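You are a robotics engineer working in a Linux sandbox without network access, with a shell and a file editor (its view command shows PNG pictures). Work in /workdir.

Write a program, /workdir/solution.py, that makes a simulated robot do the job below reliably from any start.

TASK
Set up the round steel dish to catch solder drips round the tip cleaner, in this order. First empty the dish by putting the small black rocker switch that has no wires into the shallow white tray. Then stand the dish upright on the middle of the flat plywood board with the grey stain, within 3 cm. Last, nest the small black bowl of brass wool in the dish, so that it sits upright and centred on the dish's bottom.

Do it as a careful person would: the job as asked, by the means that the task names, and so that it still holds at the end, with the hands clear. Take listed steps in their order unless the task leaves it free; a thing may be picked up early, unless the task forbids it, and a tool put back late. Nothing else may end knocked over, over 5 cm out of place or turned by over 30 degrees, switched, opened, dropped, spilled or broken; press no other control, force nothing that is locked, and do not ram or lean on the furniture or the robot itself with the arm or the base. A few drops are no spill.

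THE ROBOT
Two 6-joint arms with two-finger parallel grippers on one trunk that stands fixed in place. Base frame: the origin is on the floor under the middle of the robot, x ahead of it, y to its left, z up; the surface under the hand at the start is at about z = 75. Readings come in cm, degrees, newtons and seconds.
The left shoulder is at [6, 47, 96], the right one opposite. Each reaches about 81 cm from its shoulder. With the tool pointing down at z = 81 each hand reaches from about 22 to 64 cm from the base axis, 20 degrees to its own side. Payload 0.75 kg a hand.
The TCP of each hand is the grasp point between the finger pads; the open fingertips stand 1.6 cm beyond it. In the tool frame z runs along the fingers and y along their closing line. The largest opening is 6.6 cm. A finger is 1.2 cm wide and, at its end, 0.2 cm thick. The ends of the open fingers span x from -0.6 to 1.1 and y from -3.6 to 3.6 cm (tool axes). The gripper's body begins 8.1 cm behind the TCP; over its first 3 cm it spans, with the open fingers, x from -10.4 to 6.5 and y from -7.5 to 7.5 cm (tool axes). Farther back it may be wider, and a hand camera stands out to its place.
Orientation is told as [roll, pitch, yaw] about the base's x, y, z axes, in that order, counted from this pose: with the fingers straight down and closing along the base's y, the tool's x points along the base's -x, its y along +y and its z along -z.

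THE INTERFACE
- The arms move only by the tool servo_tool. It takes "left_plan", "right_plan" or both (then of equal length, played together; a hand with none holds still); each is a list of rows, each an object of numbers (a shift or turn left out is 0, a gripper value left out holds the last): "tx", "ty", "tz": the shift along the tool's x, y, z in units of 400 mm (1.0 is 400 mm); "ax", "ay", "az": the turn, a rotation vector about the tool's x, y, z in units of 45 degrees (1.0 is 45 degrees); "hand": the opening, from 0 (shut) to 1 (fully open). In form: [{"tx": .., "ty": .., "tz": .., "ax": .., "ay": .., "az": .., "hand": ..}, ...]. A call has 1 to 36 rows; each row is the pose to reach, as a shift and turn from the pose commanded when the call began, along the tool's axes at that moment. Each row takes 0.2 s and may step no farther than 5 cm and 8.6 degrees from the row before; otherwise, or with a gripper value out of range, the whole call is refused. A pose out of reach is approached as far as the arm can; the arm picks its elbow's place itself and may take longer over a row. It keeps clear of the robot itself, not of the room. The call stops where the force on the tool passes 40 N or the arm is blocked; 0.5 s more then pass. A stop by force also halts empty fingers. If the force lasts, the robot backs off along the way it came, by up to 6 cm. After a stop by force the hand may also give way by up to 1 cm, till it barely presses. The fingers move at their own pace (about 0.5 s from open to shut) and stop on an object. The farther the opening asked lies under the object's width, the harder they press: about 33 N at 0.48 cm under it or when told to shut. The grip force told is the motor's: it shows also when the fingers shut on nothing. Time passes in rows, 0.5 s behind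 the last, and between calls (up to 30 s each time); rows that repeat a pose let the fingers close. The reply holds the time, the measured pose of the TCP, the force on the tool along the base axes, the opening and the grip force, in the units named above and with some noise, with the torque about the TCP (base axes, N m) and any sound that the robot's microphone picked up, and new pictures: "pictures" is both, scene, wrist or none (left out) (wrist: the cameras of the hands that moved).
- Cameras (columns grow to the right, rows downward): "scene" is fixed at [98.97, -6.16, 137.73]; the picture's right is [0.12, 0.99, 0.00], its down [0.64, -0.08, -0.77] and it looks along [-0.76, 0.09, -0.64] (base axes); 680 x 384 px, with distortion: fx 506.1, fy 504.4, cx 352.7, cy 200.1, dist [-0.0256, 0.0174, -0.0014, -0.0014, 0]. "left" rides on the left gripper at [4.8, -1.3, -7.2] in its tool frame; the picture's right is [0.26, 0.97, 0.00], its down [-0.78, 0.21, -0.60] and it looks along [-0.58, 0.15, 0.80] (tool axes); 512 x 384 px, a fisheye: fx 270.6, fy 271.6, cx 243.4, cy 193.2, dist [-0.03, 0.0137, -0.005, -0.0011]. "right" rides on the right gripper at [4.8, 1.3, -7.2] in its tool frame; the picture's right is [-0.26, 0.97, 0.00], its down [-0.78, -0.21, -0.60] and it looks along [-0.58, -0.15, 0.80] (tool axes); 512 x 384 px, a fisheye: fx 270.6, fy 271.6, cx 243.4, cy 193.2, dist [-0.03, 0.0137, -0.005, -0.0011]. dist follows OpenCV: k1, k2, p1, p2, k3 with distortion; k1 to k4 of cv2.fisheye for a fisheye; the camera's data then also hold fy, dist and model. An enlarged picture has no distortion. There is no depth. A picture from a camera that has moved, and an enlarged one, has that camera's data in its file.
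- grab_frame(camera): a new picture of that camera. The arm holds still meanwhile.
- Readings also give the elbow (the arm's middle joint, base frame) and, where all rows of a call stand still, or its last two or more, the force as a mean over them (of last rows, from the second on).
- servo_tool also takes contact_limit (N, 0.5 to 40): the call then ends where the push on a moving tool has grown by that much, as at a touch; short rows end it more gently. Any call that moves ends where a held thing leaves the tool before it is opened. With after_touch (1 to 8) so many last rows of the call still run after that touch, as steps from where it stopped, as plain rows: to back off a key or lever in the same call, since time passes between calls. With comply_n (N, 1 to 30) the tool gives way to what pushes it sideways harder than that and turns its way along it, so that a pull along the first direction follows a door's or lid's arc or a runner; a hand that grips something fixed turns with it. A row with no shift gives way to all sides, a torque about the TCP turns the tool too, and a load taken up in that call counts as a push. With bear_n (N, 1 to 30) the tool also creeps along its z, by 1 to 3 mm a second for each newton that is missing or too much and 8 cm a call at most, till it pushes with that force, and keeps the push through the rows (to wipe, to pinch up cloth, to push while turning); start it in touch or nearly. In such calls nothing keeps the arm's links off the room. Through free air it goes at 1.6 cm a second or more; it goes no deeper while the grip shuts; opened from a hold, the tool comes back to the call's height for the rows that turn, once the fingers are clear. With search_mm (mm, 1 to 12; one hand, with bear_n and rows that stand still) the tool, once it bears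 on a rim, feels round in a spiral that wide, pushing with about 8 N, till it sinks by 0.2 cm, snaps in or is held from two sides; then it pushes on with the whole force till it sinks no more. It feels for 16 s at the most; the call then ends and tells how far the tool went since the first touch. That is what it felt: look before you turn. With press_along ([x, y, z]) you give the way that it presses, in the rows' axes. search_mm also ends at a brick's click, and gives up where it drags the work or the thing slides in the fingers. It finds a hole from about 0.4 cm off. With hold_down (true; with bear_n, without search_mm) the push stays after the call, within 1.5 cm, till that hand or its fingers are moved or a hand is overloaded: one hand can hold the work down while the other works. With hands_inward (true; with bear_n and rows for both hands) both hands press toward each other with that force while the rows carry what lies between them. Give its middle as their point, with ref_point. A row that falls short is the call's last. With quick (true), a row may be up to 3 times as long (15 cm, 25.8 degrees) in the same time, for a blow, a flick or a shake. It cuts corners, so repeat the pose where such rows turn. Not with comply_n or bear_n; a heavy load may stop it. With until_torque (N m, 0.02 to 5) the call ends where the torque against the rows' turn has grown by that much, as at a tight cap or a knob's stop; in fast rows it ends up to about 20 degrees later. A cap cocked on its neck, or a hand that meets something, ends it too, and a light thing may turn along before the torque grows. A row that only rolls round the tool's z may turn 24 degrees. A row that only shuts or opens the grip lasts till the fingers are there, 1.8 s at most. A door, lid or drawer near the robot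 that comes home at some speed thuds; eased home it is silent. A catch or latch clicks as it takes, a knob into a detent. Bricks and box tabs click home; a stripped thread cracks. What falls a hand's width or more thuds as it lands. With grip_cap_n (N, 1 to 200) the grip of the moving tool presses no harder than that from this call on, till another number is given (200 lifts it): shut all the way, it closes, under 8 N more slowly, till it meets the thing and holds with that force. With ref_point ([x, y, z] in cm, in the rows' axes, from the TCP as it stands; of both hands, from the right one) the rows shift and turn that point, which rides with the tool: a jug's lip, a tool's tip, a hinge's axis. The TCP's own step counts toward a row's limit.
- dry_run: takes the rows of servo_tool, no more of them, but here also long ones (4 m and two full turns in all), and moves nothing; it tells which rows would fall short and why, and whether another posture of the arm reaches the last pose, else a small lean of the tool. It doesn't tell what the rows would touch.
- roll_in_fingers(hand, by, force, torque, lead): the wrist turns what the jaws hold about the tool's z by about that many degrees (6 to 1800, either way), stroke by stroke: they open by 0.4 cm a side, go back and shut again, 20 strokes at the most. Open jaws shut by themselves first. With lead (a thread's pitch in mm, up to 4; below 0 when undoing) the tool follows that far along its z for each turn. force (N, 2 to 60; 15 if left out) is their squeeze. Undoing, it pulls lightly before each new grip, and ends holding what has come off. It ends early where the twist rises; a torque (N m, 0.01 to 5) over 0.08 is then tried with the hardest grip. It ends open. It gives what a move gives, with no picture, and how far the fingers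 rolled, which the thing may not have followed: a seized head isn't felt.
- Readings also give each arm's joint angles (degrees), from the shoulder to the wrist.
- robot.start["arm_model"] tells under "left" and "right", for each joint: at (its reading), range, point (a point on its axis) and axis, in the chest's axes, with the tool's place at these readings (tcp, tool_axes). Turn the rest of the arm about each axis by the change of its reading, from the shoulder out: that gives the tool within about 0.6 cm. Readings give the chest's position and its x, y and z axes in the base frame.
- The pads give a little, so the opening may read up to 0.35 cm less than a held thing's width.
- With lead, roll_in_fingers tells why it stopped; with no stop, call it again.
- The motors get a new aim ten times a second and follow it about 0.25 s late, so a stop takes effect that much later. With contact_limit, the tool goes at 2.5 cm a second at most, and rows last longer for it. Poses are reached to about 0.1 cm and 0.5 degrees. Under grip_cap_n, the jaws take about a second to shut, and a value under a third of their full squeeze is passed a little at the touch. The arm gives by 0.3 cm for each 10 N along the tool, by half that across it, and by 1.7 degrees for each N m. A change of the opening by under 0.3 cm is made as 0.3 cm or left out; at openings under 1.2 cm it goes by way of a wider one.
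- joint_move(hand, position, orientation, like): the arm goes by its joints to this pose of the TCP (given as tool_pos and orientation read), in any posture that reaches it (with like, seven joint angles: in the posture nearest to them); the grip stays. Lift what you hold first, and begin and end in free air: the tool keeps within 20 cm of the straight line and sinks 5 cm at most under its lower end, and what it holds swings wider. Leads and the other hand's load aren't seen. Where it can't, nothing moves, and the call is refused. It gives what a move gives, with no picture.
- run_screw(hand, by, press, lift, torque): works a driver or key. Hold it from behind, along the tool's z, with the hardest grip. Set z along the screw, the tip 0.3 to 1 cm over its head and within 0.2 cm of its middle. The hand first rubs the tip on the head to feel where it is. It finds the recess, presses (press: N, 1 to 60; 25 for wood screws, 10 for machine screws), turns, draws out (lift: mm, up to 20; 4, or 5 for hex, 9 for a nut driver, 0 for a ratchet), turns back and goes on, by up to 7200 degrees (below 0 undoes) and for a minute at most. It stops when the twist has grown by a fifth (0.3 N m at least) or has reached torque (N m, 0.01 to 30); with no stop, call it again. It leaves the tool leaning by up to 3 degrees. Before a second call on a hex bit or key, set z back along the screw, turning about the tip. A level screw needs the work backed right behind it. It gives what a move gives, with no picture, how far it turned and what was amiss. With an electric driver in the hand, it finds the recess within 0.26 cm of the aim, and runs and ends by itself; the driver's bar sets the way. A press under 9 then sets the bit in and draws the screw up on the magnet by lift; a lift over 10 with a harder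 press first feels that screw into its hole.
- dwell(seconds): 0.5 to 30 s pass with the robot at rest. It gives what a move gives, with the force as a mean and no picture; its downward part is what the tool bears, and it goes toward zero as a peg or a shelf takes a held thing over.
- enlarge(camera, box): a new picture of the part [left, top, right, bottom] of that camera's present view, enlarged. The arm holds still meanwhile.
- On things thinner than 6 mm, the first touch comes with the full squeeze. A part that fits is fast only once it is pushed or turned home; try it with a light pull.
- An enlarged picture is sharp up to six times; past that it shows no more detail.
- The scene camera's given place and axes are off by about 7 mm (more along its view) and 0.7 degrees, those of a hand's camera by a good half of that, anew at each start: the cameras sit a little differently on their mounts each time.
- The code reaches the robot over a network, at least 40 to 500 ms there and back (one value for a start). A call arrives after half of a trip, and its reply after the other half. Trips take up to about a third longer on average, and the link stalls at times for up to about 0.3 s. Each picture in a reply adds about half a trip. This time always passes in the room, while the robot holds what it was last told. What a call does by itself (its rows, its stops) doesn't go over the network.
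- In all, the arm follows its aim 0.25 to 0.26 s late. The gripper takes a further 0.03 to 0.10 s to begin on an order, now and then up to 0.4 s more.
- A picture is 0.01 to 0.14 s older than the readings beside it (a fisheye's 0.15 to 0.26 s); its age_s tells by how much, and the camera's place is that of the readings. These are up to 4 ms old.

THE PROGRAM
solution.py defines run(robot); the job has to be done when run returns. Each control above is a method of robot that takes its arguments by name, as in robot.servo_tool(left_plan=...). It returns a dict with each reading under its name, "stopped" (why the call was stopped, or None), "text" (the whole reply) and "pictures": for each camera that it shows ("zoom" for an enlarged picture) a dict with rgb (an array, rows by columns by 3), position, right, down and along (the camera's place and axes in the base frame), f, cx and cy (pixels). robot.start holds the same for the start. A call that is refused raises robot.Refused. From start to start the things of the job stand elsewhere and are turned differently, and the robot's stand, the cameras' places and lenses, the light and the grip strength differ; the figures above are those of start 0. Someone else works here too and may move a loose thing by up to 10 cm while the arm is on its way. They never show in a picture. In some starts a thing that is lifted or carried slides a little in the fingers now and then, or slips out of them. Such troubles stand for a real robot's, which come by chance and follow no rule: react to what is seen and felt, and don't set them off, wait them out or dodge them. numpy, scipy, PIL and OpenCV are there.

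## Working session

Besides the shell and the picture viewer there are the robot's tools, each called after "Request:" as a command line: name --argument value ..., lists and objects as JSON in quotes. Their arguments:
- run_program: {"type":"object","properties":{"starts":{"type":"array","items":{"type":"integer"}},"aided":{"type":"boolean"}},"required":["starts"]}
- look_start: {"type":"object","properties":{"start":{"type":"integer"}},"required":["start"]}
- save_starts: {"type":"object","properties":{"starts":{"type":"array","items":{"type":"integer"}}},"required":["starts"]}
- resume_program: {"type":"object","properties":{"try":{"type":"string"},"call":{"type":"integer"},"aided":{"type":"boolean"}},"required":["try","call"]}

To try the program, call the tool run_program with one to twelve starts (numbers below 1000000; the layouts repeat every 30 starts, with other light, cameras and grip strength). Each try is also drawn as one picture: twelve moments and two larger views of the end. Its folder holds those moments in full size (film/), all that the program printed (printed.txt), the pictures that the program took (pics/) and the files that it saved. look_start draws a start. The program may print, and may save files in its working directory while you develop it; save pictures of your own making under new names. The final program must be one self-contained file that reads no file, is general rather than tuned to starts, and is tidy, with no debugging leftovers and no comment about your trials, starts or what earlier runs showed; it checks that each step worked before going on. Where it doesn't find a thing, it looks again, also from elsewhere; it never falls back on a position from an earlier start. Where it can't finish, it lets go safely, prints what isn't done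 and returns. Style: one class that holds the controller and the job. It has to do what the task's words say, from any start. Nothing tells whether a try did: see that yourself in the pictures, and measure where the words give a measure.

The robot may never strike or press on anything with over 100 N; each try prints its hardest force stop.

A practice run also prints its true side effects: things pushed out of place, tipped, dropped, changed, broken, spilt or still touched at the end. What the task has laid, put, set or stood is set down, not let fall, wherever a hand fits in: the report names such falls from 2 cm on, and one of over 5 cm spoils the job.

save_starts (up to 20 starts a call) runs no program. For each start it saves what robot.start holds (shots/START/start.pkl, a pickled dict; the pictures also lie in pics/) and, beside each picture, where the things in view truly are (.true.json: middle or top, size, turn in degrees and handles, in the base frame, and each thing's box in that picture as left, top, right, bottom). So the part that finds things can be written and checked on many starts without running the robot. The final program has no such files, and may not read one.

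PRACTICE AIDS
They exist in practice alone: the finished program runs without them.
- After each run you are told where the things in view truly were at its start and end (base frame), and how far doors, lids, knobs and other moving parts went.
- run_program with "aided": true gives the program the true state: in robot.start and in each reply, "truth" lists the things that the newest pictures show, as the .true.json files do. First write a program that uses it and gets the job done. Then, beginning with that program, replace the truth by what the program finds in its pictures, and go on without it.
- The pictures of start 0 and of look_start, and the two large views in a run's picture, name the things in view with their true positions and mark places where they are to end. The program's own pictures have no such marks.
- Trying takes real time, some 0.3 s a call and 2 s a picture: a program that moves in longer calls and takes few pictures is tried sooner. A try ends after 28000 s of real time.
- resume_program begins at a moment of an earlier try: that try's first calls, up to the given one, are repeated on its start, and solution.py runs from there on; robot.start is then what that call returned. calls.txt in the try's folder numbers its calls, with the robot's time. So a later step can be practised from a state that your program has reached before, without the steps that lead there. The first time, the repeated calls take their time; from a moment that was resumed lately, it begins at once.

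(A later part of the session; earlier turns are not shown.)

```bash
cd /workdir && cat src/f_bench.py src/g_job.py
```

```text
    # ------------------------------------------------------------ the bench

    def outside(self, name, points):
        """How far these points lie outside a thing's outline, and how far above its top."""
        thing, local = THINGS[name], apply(np.linalg.inv(self.place[name]), points)
        flat = np.abs(local[..., :2]) if len(thing.size) == 2 else np.hypot(local[..., :1], local[..., 1:2])
        return (flat - thing.size).max(axis=-1), local[..., 2] - thing.top

    def bearers(self, name, point, margin=0.0):
        """The things that would be under or round a thing set down at point."""
        larger = list(THINGS)[:list(THINGS).index(name)]
        return [other for other in larger if other in self.place and self.outside(other, point)[0] < margin]

    def standing(self, name, point):
        """The pose of a thing set down upright at point."""
        floors = [self.place[other][2, 3] + THINGS[other].floor for other in self.bearers(name, point)]
        return frame([point[0], point[1], max(floors, default=TABLE)])

    def middle(self, name):
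        return apply(self.place[name], 0.6 * THINGS[name].top * UP)

    def in_way(self, name):
        """The things that stay behind when this one is lifted."""
        return [other for other in self.place
                if other != name and not (name == "dish" and name in self.bearers(other, self.middle(other)))]

    def gap(self, name, points):
        """The least room between these points and the walls of the other things."""
        gaps = []
        for other in self.in_way(name):
            thing, (aside, above) = THINGS[other], self.outside(other, points)
            if thing.floor < thing.top:
                aside = np.abs(aside + 0.1 - thing.taper * np.minimum(above, 0)) - 0.1
            gaps.append(np.maximum(aside, above).min())
        return min(gaps)

    def rise(self, name, points):
        """How far these points have to rise to pass clear over the table and the other things."""
        rise = TABLE + 2.4 - points[:, 2].min()
        for other in self.in_way(name):
            aside, above = self.outside(other, points)
            rise = np.max(1.1 - above[aside < 1.2], initial=rise)
        return rise

    def free_place(self, name, near):
        """The standing pose closest to near on a clear stretch of the table."""
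        points = np.stack(np.meshgrid(np.arange(36, 56), np.arange(-20, 21), TABLE), axis=-1).reshape(-1, 3)
        room = np.min([self.outside(other, points)[0] for other in self.in_way(name)], axis=0)
        cost = np.linalg.norm(points - near, axis=1) + 20 * np.maximum(THINGS[name].size[0] + 3 - room, 0)
        return self.standing(name, points[cost.argmin()])

    def search(self, view, name, centre, reach, doubt):
        """The best fit of a thing within reach of centre in one view, or None."""
        score, pose = self.detect(view, name, self.standing(name, centre)[:3, 3], reach)
        if score < 0.4:
            return None
        sight = view.pose[:3, 3] - apply(pose, THINGS[name].top * UP)
        pose[:3, 3] += sight * (self.standing(name, pose[:3, 3])[2, 3] - pose[2, 3]) / sight[2]
        found = self.fit_thing([view], name, pose, doubt)
        if found.support < 0.9 and name == "switch":
            lying = [pose @ frame(UP, yaw * UP) @ frame(turn=(0, 82, 0)) @ frame(-1.3 * UP)
                     for yaw in range(0, 360, 45)]
            fits = [self.fit_thing([view], name, guess, (1, 1, 0.3, 5, 5, 25)) for guess in lying]
            found = max([found] + fits, key=lambda fit: fit.support - 0.05 * (fit is not found))
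        elif found.support < 0.7 and name in GRIPS:
            tilted = self.fit_thing([view], name, pose, (2, 2, 1, 15, 15, 10), (1.2, 0.6, 0.3, 0.15))
            found = tilted if tilted.support > found.support + 0.15 else found
        return found if found.support > 0.62 and found.seen > 0.42 else None

    def see(self, view, name, reach=12.0):
        """Note a thing's place from one view: True if found, False if gone, None if hidden."""
        view = self.masked(view, [apply(self.tool(hand) @ np.linalg.inv(grasp), self.body(held))
                                  for hand, (held, grasp) in self.held.items()])
        last = self.place.get(name, frame(BENCH))
        close = np.linalg.norm(view.pose[:3, 3] - last[:3, 3]) < 30
        height = 0.5 if close and name in ("dish", "bowl") else 0.02
        there = self.fit_thing([view], name, last, (0.5, 0.5, height, 0.05, 0.05, 3))
        found = there if there.support > 0.7 and there.seen > 0.28 else None
        for radius in (min(reach, 4.0), reach):
            found = found or self.search(view, name, last[:3, 3], radius, (2, 2, height, 0.05, 0.05, 10))
        if not found:
            return False if there.seen > 0.28 and there.support < 0.4 else None
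        moved = np.linalg.norm(found.pose[:3, 3] - last[:3, 3]) > 1.2 or abs(tilt(found.pose) - tilt(last)) > 8
        if moved:
            self.done -= {step for step, target in STEPS.items() if name in (step, target)}
        if moved or close or name not in self.place:
            self.place[name] = found.pose
        return True

    def find(self, name):
        """Look for a thing near its last place, then from elsewhere and all over the bench."""
        last = self.place.get(name, frame(BENCH))[:3, 3]
        if self.see(self.zoom(last, 13 + THINGS[name].size[0]), name):
            return
        for centre, reach in ((last, 12.0), (BENCH, 40.0)):
            for hand in HANDS:
                self.park(hand)
            if self.see(self.zoom(centre, reach + 3), name, reach):
                return
            for hand in sorted(HANDS, key=lambda hand: -SIDE[hand] * centre[1]):
                if self.see(self.look_at(hand, centre), name, reach):
                    return
        raise RuntimeError(f"I can't find the {name}")

    def get_bearings(self):
        """Find the things, and calibrate the cameras and the arms on them."""
        sightings = []

        def record(view, reach, doubt):
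            for name in ("board", "tray", "dish", "bowl"):
                known = name in self.place
                centre = self.place[name][:3, 3] if known else BENCH
                found = self.search(view, name, centre, reach if known else 32, doubt)
                if found and not known:
                    yaw = difference(found.pose, np.eye(4))[5]
                    self.place[name] = self.standing(name, found.pose[:3, 3]) @ frame(turn=yaw * UP)
                if found:
                    sightings.append((self.place[name], found.traces[0]))

        for hand in HANDS:
            self.grip(hand, OPEN)
            self.park(hand)
        record(self.zoom(BENCH, 36), 32, (2, 2, 0.3, 1, 1, 10))
        for hand in HANDS:
            for name, short, roll in STATIONS[hand]:
                view = self.look_at(hand, self.place.get(name, frame(BENCH))[:3, 3], short, roll)
                self.fit_mount(view)
                record(view, 6, (2, 2, 2, 4, 4, 10))
        if not sightings:
            raise RuntimeError("I can't see the things on the bench")
        self.calibrate(sightings)
        self.park("right")
        for name in ("board", "tray", "dish", "bowl"):
            if name not in self.place:
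                self.find(name)
        self.place["switch"] = self.standing("switch", self.place["dish"][:3, 3])

    # ------------------------------------------------------ picking, placing

    @staticmethod
    def grasps(name):
        """Ways to hold a thing, each as its cost and the tool's pose in the thing's frame."""
        for lean in range(0, 49, 4):
            if name == "dish":
                for side in (90, -90):
                    wall = frame([5.2, 0, 2.9], (0, 11, 0))
                    yield (lean / 20) ** 2, wall @ pointing((0, 0, 0), side, lean) @ frame(-PADS)
                continue
            for tips, cost in [(0.45, 0.0)] if name == "switch" else [(0.9, 0.0), (1.2, 0.4), (1.5, 1.2)]:
                height = tips + np.cos(np.radians(lean)) + 0.6 * np.sin(np.radians(lean))
                yield (lean / 22) ** 2 + cost, pointing(height * UP, 0, lean) @ frame(-PADS)

    def stance(self, name):
        """The frame that a thing is grasped in: the switch is taken from above even if it lies."""
        return self.standing(name, self.middle(name)) if name == "switch" else self.place[name]

    def best_pose(self, hand, name, stance, grasp, across=UP):
        """The least cost and the tool's pose for this grasp, turned round the thing's axis."""
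        points, best = np.vstack(self.hand_parts(GRIPS[name].opening)), (np.inf, None)
        poses = [stance @ frame(turn=yaw * UP) @ grasp for yaw in range(0, 360, 12)]
        costs = [self.strain(hand, pose) + 30 * (pose[:2, 1] @ across[:2]) ** 2 for pose in poses]
        for index in np.argsort(costs):
            if costs[index] < best[0]:
                room = self.gap(name, apply(poses[index], points))
                cost = costs[index] + 20 * max(0.5 - room, 0) ** 2
                best = min(best, (cost, poses[index]), key=lambda option: option[0])
        return best

    def destination(self, hand, name, grasp, halfway):
        """The cost and the tool's pose for the thing's goal, or for halfway if that is out of reach."""
        goal = self.standing(name, self.place[STEPS[name]][:3, 3])
        best = self.best_pose(hand, name, goal, grasp)
        if best[0] > DETOUR and np.linalg.norm((halfway - self.place[name])[:2, 3]) > 5:
            cost, pose = self.best_pose(hand, name, halfway, grasp)
            best = min(best, (cost + DETOUR, pose), key=lambda option: option[0])
        return best

    def plan(self, name):
        """The hand and the grasp that suit both the thing's place and its goal best."""
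        stance, halfway, options = self.stance(name), self.free_place(name, BETWEEN), []
        across = self.place[name][:3, 2] if name == "switch" else UP
        for hand in HANDS:
            for cost, grasp in self.grasps(name):
                taking, pose = self.best_pose(hand, name, stance, grasp, across)
                if taking < HOPELESS:
                    cost += taking + self.destination(hand, name, grasp, halfway)[0]
                    options.append((cost, hand, np.linalg.inv(stance) @ pose))
        cost, hand, grasp = min(options, key=lambda option: option[0], default=(np.inf, None, None))
        if cost > 2 * HOPELESS:
            raise RuntimeError(f"neither hand can take the {name} to the {STEPS[name]}")
        return hand, grasp

    def check(self, hand, name):
        """Look at a thing from the hand, and note if it is where it belongs. False if not seen."""
        view, target = self.look(hand), STEPS[name]
        for other in self.bearers(name, self.middle(name), 2.0):
            self.see(view, other, 4.0)
        if not self.see(view, name):
            return False
        if name == "switch":
            placed = self.outside(target, self.middle(name))[0] < -0.9
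        else:
            off = np.linalg.norm((self.place[name] - self.place[target])[:2, 3])
            placed = off < CENTRED[name] and tilt(self.place[name]) < 6
        if placed:
            self.done.add(name)
        return True

    def pick(self, name):
        """Close in on a thing, looking at each stage, and grip it. Returns the hand if it holds."""
        hand, grasp = self.plan(name)
        self.park(OTHER[hand])
        self.withdraw(hand)
        for back in (10, 4.5, 2.5, 0):
            stance = self.stance(name)
            goal = stance @ grasp @ frame(-back * UP)
            arrived = self.move(hand, goal, 2.5 if back > 5 else 0.5)
            arrived = arrived and (back > 5 or self.trim(hand, goal, 0.3 if back else 0.2))
            seen = self.check(hand, name)
            shift = np.linalg.norm(difference(self.stance(name), stance)[:5] * [1, 1, 1, 0.1, 0.1])
            if not arrived or not seen or name in self.done or shift > (2.0 if back > 3 else 0.5):
                self.withdraw(hand)
                return None
            if back > 5:
                self.grip(hand, GRIPS[name].opening)
        self.held[hand] = name, np.linalg.inv(self.stance(name)) @ self.tool(hand)
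        self.grip(hand, 0, GRIPS[name].force)
        return hand if self.holds(hand) else None

    def holds(self, hand):
        """Whether the fingers still hold their thing; if not, they let go and draw back."""
        name, grasp = self.held[hand]
        low, high = GRIPS[name].held
        if low < self.opening(hand) < high:
            return True
        self.place[name] = self.standing(name, (self.tool(hand) @ np.linalg.inv(grasp))[:3, 3])
        self.release(hand)
        return False

    def measure_hold(self, hand, view):
        """Find how the held dish or bowl now sits in the fingers."""
        name, grasp = self.held[hand]
        tool, best = self.tool(hand), None
        if name == "switch":
            return
        for slide, turn in ((0, 0), (0.8, 0), (0, 15), (0, -15), (0.8, 25), (0.8, -25)):
            guess = tool @ frame(PADS + slide * UP, (0, turn, 0)) @ frame(-PADS) @ np.linalg.inv(grasp)
            found = self.fit_thing([view], name, guess, (1, 1, 1, 10, 10, 10), (1.0, 0.5, 0.3, 0.15))
            if best is None or found.support > best.support + 0.1:
                best = found
            if best.support > 0.7:
                break
        if best.support > 0.5:
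            self.held[hand] = name, np.linalg.inv(best.pose) @ tool

    def carry(self, hand, goal):
        """Take the held thing to above goal, low but clear of all. False if it is lost."""
        name, grasp = self.held[hand]
        points = np.vstack(self.hand_parts(self.opening(hand)) + [apply(np.linalg.inv(grasp), self.body(name))])
        poses = np.array(self.line(hand, goal, 1.2))
        needed = np.array([pose[2, 3] + self.rise(name, apply(pose, points)) for pose in poses])
        apart = np.linalg.norm(poses[:, None, :2, 3] - poses[:, :2, 3], axis=2)
        poses[:, 2, 3] = (needed - np.maximum(apart - 1.5, 0)).max(axis=1)
        if poses[0, 2, 3] > self.tool(hand)[2, 3] + 0.4:
            self.move(hand, poses[0], 0.6)
        if self.holds(hand):
            self.follow(hand, poses)
        return hand in self.held and self.holds(hand)

    def touch_down(self, hand, goal):
        """Lower the held thing till it bears. False if it is stopped well above goal."""
        self.move(hand, frame(0.9 * UP) @ goal, 0.5)
        top, aim = self.tool(hand)[2, 3], self.aim[hand]
        if top > goal[2, 3] + 2.0:
            return False
        for depth in np.arange(0.3, 4.0, 0.3):
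            self.send(hand, [frame(-depth * UP) @ aim] * 2)
            height = self.tool(hand)[2, 3]
            pressed, high = depth - (top - height), height - goal[2, 3]
            if pressed > (0.55 if high < 0.3 else 1.2) or high < -1.2:
                self.send(hand, [frame((pressed - depth - 0.1) * UP) @ aim])
                break
        return high < 1.2

    def release(self, hand):
        name, _ = self.held.pop(hand)
        self.grip(hand, min(GRIPS[name].opening + 0.8, OPEN))
        self.withdraw(hand)
        self.grip(hand, OPEN)

    def put(self, hand, aside=False):
        """Set the held thing down at its goal, or on a free place if that can't be done."""
        name, grasp = self.held[hand]
        start, target, goal = self.place[name][:3, 3], STEPS[name], self.tool(hand)
        for _ in range(8):
            if not self.carry(hand, goal):
                return
            view = self.look(hand)
            self.measure_hold(hand, view)
            grasp, earlier = self.held[hand][1], list(STEPS)[:list(STEPS).index(name)]
            if not aside and not self.see(view, target, 4.0):
                centre = self.place[target][:3, 3]
                aside = self.see(self.zoom(centre, 13 + THINGS[target].size[0]), target) is False
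            aside = aside or not self.done.issuperset(earlier)
            if aside:
                goal = self.best_pose(hand, name, self.free_place(name, start), grasp)[1]
            else:
                goal = self.destination(hand, name, grasp, self.free_place(name, BETWEEN))[1]
            tool = self.tool(hand)
            if np.linalg.norm(difference(goal, tool) * [1, 1, 0, 0.2, 0.2, 0.05]) > 1.5:
                continue
            self.trim(hand, frame((tool - goal)[2, 3] * UP) @ goal, 0.6)
            if self.holds(hand) and self.touch_down(hand, goal):
                break
            if hand not in self.held:
                return
        else:
            raise RuntimeError(f"I can't set the {name} down")
        self.place[name] = self.standing(name, (self.tool(hand) @ np.linalg.inv(grasp))[:3, 3])
        self.release(hand)
        self.check(hand, name)

    # -------------------------------------------------------------- the job

    def work(self):
        self.get_bearings()
        for _ in range(20):
            name = next((name for name in STEPS if name not in self.done), None)
            if name is None:
                for hand in HANDS:
                    self.park(hand)
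                for name in THINGS:
                    self.find(name)
                if self.done == set(STEPS):
                    return
            else:
                self.find(STEPS[name])
                self.find(name)
                hand = self.pick(name)
                if hand:
                    self.put(hand)
        raise RuntimeError("too many tries")

    def run(self):
        try:
            self.work()
        except (RuntimeError, self.robot.Refused) as trouble:
            print("Stopped:", trouble)
            for hand in list(self.held):
                self.put(hand, aside=True)
        for hand in HANDS:
            self.park(hand)
        for name, target in STEPS.items():
            print(f"{name} to {target}:", "done" if name in self.done else "NOT done")
```

```bash
cd /workdir && cat src/z_dev.py tools/dev.py tools/mk.sh; ls runs tools
```

```text
import pickle as _pk, time as _tm, sys as _sys
np.set_printoptions(linewidth=220, suppress=True, precision=2)
_NAMES={'steel dish':'dish','sleeve tray':'tray','plywood offcut':'board','brass wool tip cleaner':'bowl','spare rocker switch':'switch'}
def _truth(r): return {_NAMES[t['name']]:t for t in r.get('truth',[]) or [] if 'centre' in t and t['name'] in _NAMES}
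class Dev(DripCatcher):
    def __init__(s, robot):
        s.log=[]; s.truth={}; s.calls=0; me=s
        class Spy:
            start=robot.start; Refused=robot.Refused
            def __getattr__(_, name):
                def call(**k):
                    r=getattr(robot,name)(**k); me.calls+=1; T=_truth(r)
                    if r.get('pictures'):
                        for n,t in T.items():
                            o=me.truth.get(n)
                            if o and n not in [a for a,b in me.held.values()] and np.linalg.norm(np.subtract(o['centre'],t['centre']))>.25: print('   ## truth',n,o['centre'],'->',t['centre'],'tilt',t['tilt'])
                        me.truth.update(T); f=_sys._getframe(); tag=[]
                        while f: tag.append(f.f_code.co_name); f=f.f_back
                        tag=' '.join(t for t in tag[::-1] if t in ('get_bearings','pick','put','check','find'))
                        cam=k['camera']; pic=dict(list(r['pictures'].values())[0]); pic['rgb']=cv2.imencode('.png',pic['rgb'])[1]
                        me.log.append(dict(tag=tag,call=me.calls,cam=cam,pic=pic,reading={a:b for a,b in me.reading.items() if a not in('pictures','truth','arm_model')},truth=T,error={a:b.copy() for a,b in me.error.items()},mount={a:b.copy() for a,b in me.mount.items()},place={a:b.copy() for a,b in me.place.items()},held=dict(me.held)))
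                    if r.get('stopped'): print('   !! [%d] stopped'%me.calls,r['stopped'])
                    if 'sound' in r.get('text','').lower() or 'heard' in r.get('text','').lower(): print('   !! [%d]'%me.calls,[l for l in r['text'].split('\n') if 'sound' in l.lower() or 'heard' in l.lower()])
                    return r
                return call
        super().__init__(Spy()); s.truth=_truth(robot.start)
    def p(s,*a): print('  [%d|%d]'%(s.calls,len(s.log)-1),*a)
    def st(s,hand,goal): return ('err',difference(s.tool(hand),goal),'q',s.angles(hand).round(),'F',s.reading[hand+'_ft_force'],'w',s.opening(hand))
    def off(s,name,pose):
        t=s.truth.get(name)
        return '' if t is None else 'off %s true tilt %d'%(apply(pose,UP*t['size'][2]/2)-t['centre'],t['tilt'])
    def move(s,hand,goal,pace=2.0):
        r=super().move(hand,goal,pace); s.p('move',hand,goal[:3,3],'lean %.0f'%np.degrees(np.arccos(-goal[2,2])),*s.st(hand,goal)); return r
    def trim(s,hand,goal,depth=0.2):
        n=s.calls; r=super().trim(hand,goal,depth); s.p('trim',r,s.calls-n,*s.st(hand,goal)); return r
    def carry(s,hand,goal):
        r=super().carry(hand,goal); s.p('carry',r,goal[:3,3],*s.st(hand,goal)); return r
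    def touch_down(s,hand,goal):
        n=s.calls; r=super().touch_down(hand,goal); s.p('touch',r,s.calls-n,*s.st(hand,goal)); return r
    def grip(s,hand,width,force=200):
        super().grip(hand,width,force); s.p('grip',hand,width,force,'->',s.opening(hand),s.reading[hand+'_grasp_force'])
    def calibrate(s,S):
        t=_tm.time(); o=super().calibrate(S); s.p('calib',s.error,'n',len(S),'med %.2f'%(3*np.median(np.abs(o.fun))),'%.1fs'%(_tm.time()-t))
        for n,P in s.place.items(): s.p('  ',n,s.off(n,P))
        return o
    def plan(s,name):
        t=_tm.time(); hand,grasp=super().plan(name); pose=s.stance(name)@grasp
        s.p('PLAN',name,hand,'lean %.0f'%np.degrees(np.arccos(-pose[2,2])),'strain %.1f gap %.2f'%(s.strain(hand,pose),s.gap(name,apply(pose,np.vstack(s.hand_parts(GRIPS[name].opening))))),'%.1fs'%(_tm.time()-t)); return hand,grasp
    def fit_thing(s,views,name,*a,**k):
        f=super().fit_thing(views,name,*a,**k); s.fits=getattr(s,'fits',[])+[f]; return f
    def fs(s): return ' '.join('%.2f/%.2f'%(f.support,f.seen) for f in s.fits)
    def see(s,view,name,*a,**k):
        s.fits=[]; r=super().see(view,name,*a,**k); f=max(s.fits,key=lambda f:f.support)
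        s.p('see',view.camera,name,r,s.fs(),*((f.pose[:3,3],'tilt %.0f'%tilt(f.pose),s.off(name,f.pose)) if r else ())); return r
    def measure_hold(s,hand,view):
        s.fits=[]; name,g0=s.held[hand]; super().measure_hold(hand,view); P=s.tool(hand)@np.linalg.inv(s.held[hand][1])
        s.p('hold',name,s.fs(),'slid',difference(np.linalg.inv(s.held[hand][1]),np.linalg.inv(g0)),'tilt %.1f'%tilt(P),s.off(name,P))
    def check(s,hand,name):
        r=super().check(hand,name)
        if name in s.done: s.p('DONE',name,(s.place[name]-s.place[STEPS[name]])[:3,3])
        return r
def run(robot):
    d=Dev(robot)
    try: d.run()
    finally:
        _pk.dump((robot.start,d.log),open('log.pkl','wb'))
        T=d.truth
        if len(T)==5: print('TRUE dish-board %.2f bowl-dish %.2f switch-tray %.2f tilts'%tuple(np.linalg.norm(np.subtract(T[a]['centre'],T[b]['centre'])[:2]) for a,b in (('dish','board'),('bowl','dish'),('switch','tray'))),[T[a]['tilt'] for a in ('dish','bowl','switch')],'calls',d.calls,'pics',len(d.log))
import sys,json,pickle,glob,time
import numpy as np, cv2
np.set_printoptions(linewidth=220,suppress=True,precision=2)
def load(parts=None):
    src=''.join(open(f).read() for f in sorted(glob.glob('/workdir/src/[a-y]_*.py')))
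    open('/workdir/view/core.py','w').write(src); sys.path.insert(0,'/workdir/view')
    import core; return core
NAMES={'steel dish':'dish','sleeve tray':'tray','plywood offcut':'board','brass wool tip cleaner':'bowl','spare rocker switch':'switch'}
def tr(L):
    return {NAMES[t['name']]:t for t in L if 'centre' in t and t['name'] in NAMES}
def shot(i):
    s=pickle.load(open(f'/workdir/shots/{i}/start.pkl','rb')); T={}
    for c in ['scene','left','right']: T.update(tr(json.load(open(f'/workdir/shots/{i}/pics/000_{c}.true.json'))['things']))
    return s,T
class Fake:
    def __init__(s,start): s.start=start
def overlay(c,view,rgb,fits,k=2):
    im=cv2.resize(rgb,None,fx=k,fy=k,interpolation=cv2.INTER_CUBIC)
    m=cv2.resize(view.free,None,fx=k,fy=k)<.5; im[m]=(im[m]*.7+np.array([0,0,70])).astype('u1')
    for name,f in fits:
        P,_=c.outline(view,name,f.pose)
        for u in c.project(view,P@f.pose[:3,:3].T+f.pose[:3,3]):
            if np.abs(u).max()<5000: cv2.circle(im,tuple(int(round(a)) for a in (u+.5)*k-.5),1,(0,255,0),-1)
    return im
def sheet(ims,cols,out='/workdir/view/a.png',W=1800):
    w=max(i.shape[1] for i in ims); h=max(i.shape[0] for i in ims); S=np.zeros((h*((len(ims)+cols-1)//cols),w*cols,3),'u1')
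    for k,i in enumerate(ims): S[k//cols*h:k//cols*h+i.shape[0],k%cols*w:k%cols*w+i.shape[1]]=i
    if S.shape[1]>W: S=cv2.resize(S,(W,S.shape[0]*W//S.shape[1]),interpolation=cv2.INTER_AREA)
    cv2.imwrite(out,S[...,::-1])
def runlog(name):
    start,log=pickle.load(open(f'/workdir/runs/{name}/log.pkl','rb'))
    for e in log: e['pic']['rgb']=cv2.imdecode(e['pic']['rgb'],cv2.IMREAD_COLOR)
    return start,log
def replay(K,start,e,c=None):
    c=c or K.DripCatcher(Fake(start)); c.reading=e['reading']; c.error=e['error']; c.mount=dict(e['mount']); c.place=e['place']
    return c,c.make_view(e['cam'],e['pic'])
def tpos(t): return np.r_[t['centre'][:2],t['foot_top_z'][0]]
#!/bin/sh
cd /workdir; cat src/[a-z]_*.py > solution.py; python3 -m py_compile solution.py
runs:
002_start0
003_start0
004_start0
004_start1
004_start2
005_start4
005_start8
006_start1
007_start1
008_start2
009_start3
010_start3
011_start3
012_start0
012_start1

tools:
a4.py
a5.py
a6.py
base.py
dev.py
e1.py
e2.py
e3.py
e4.py
e5_tail.py
e6_tail.py
fing.py
fingfit.py
ident.py
mk.sh
pnp.py
sheet.py
t1.py
t2.py
t3.py
t4.py
t5.py
t6.py
t7.py
t8.py
t9.py
tab.py
tab2.py
```

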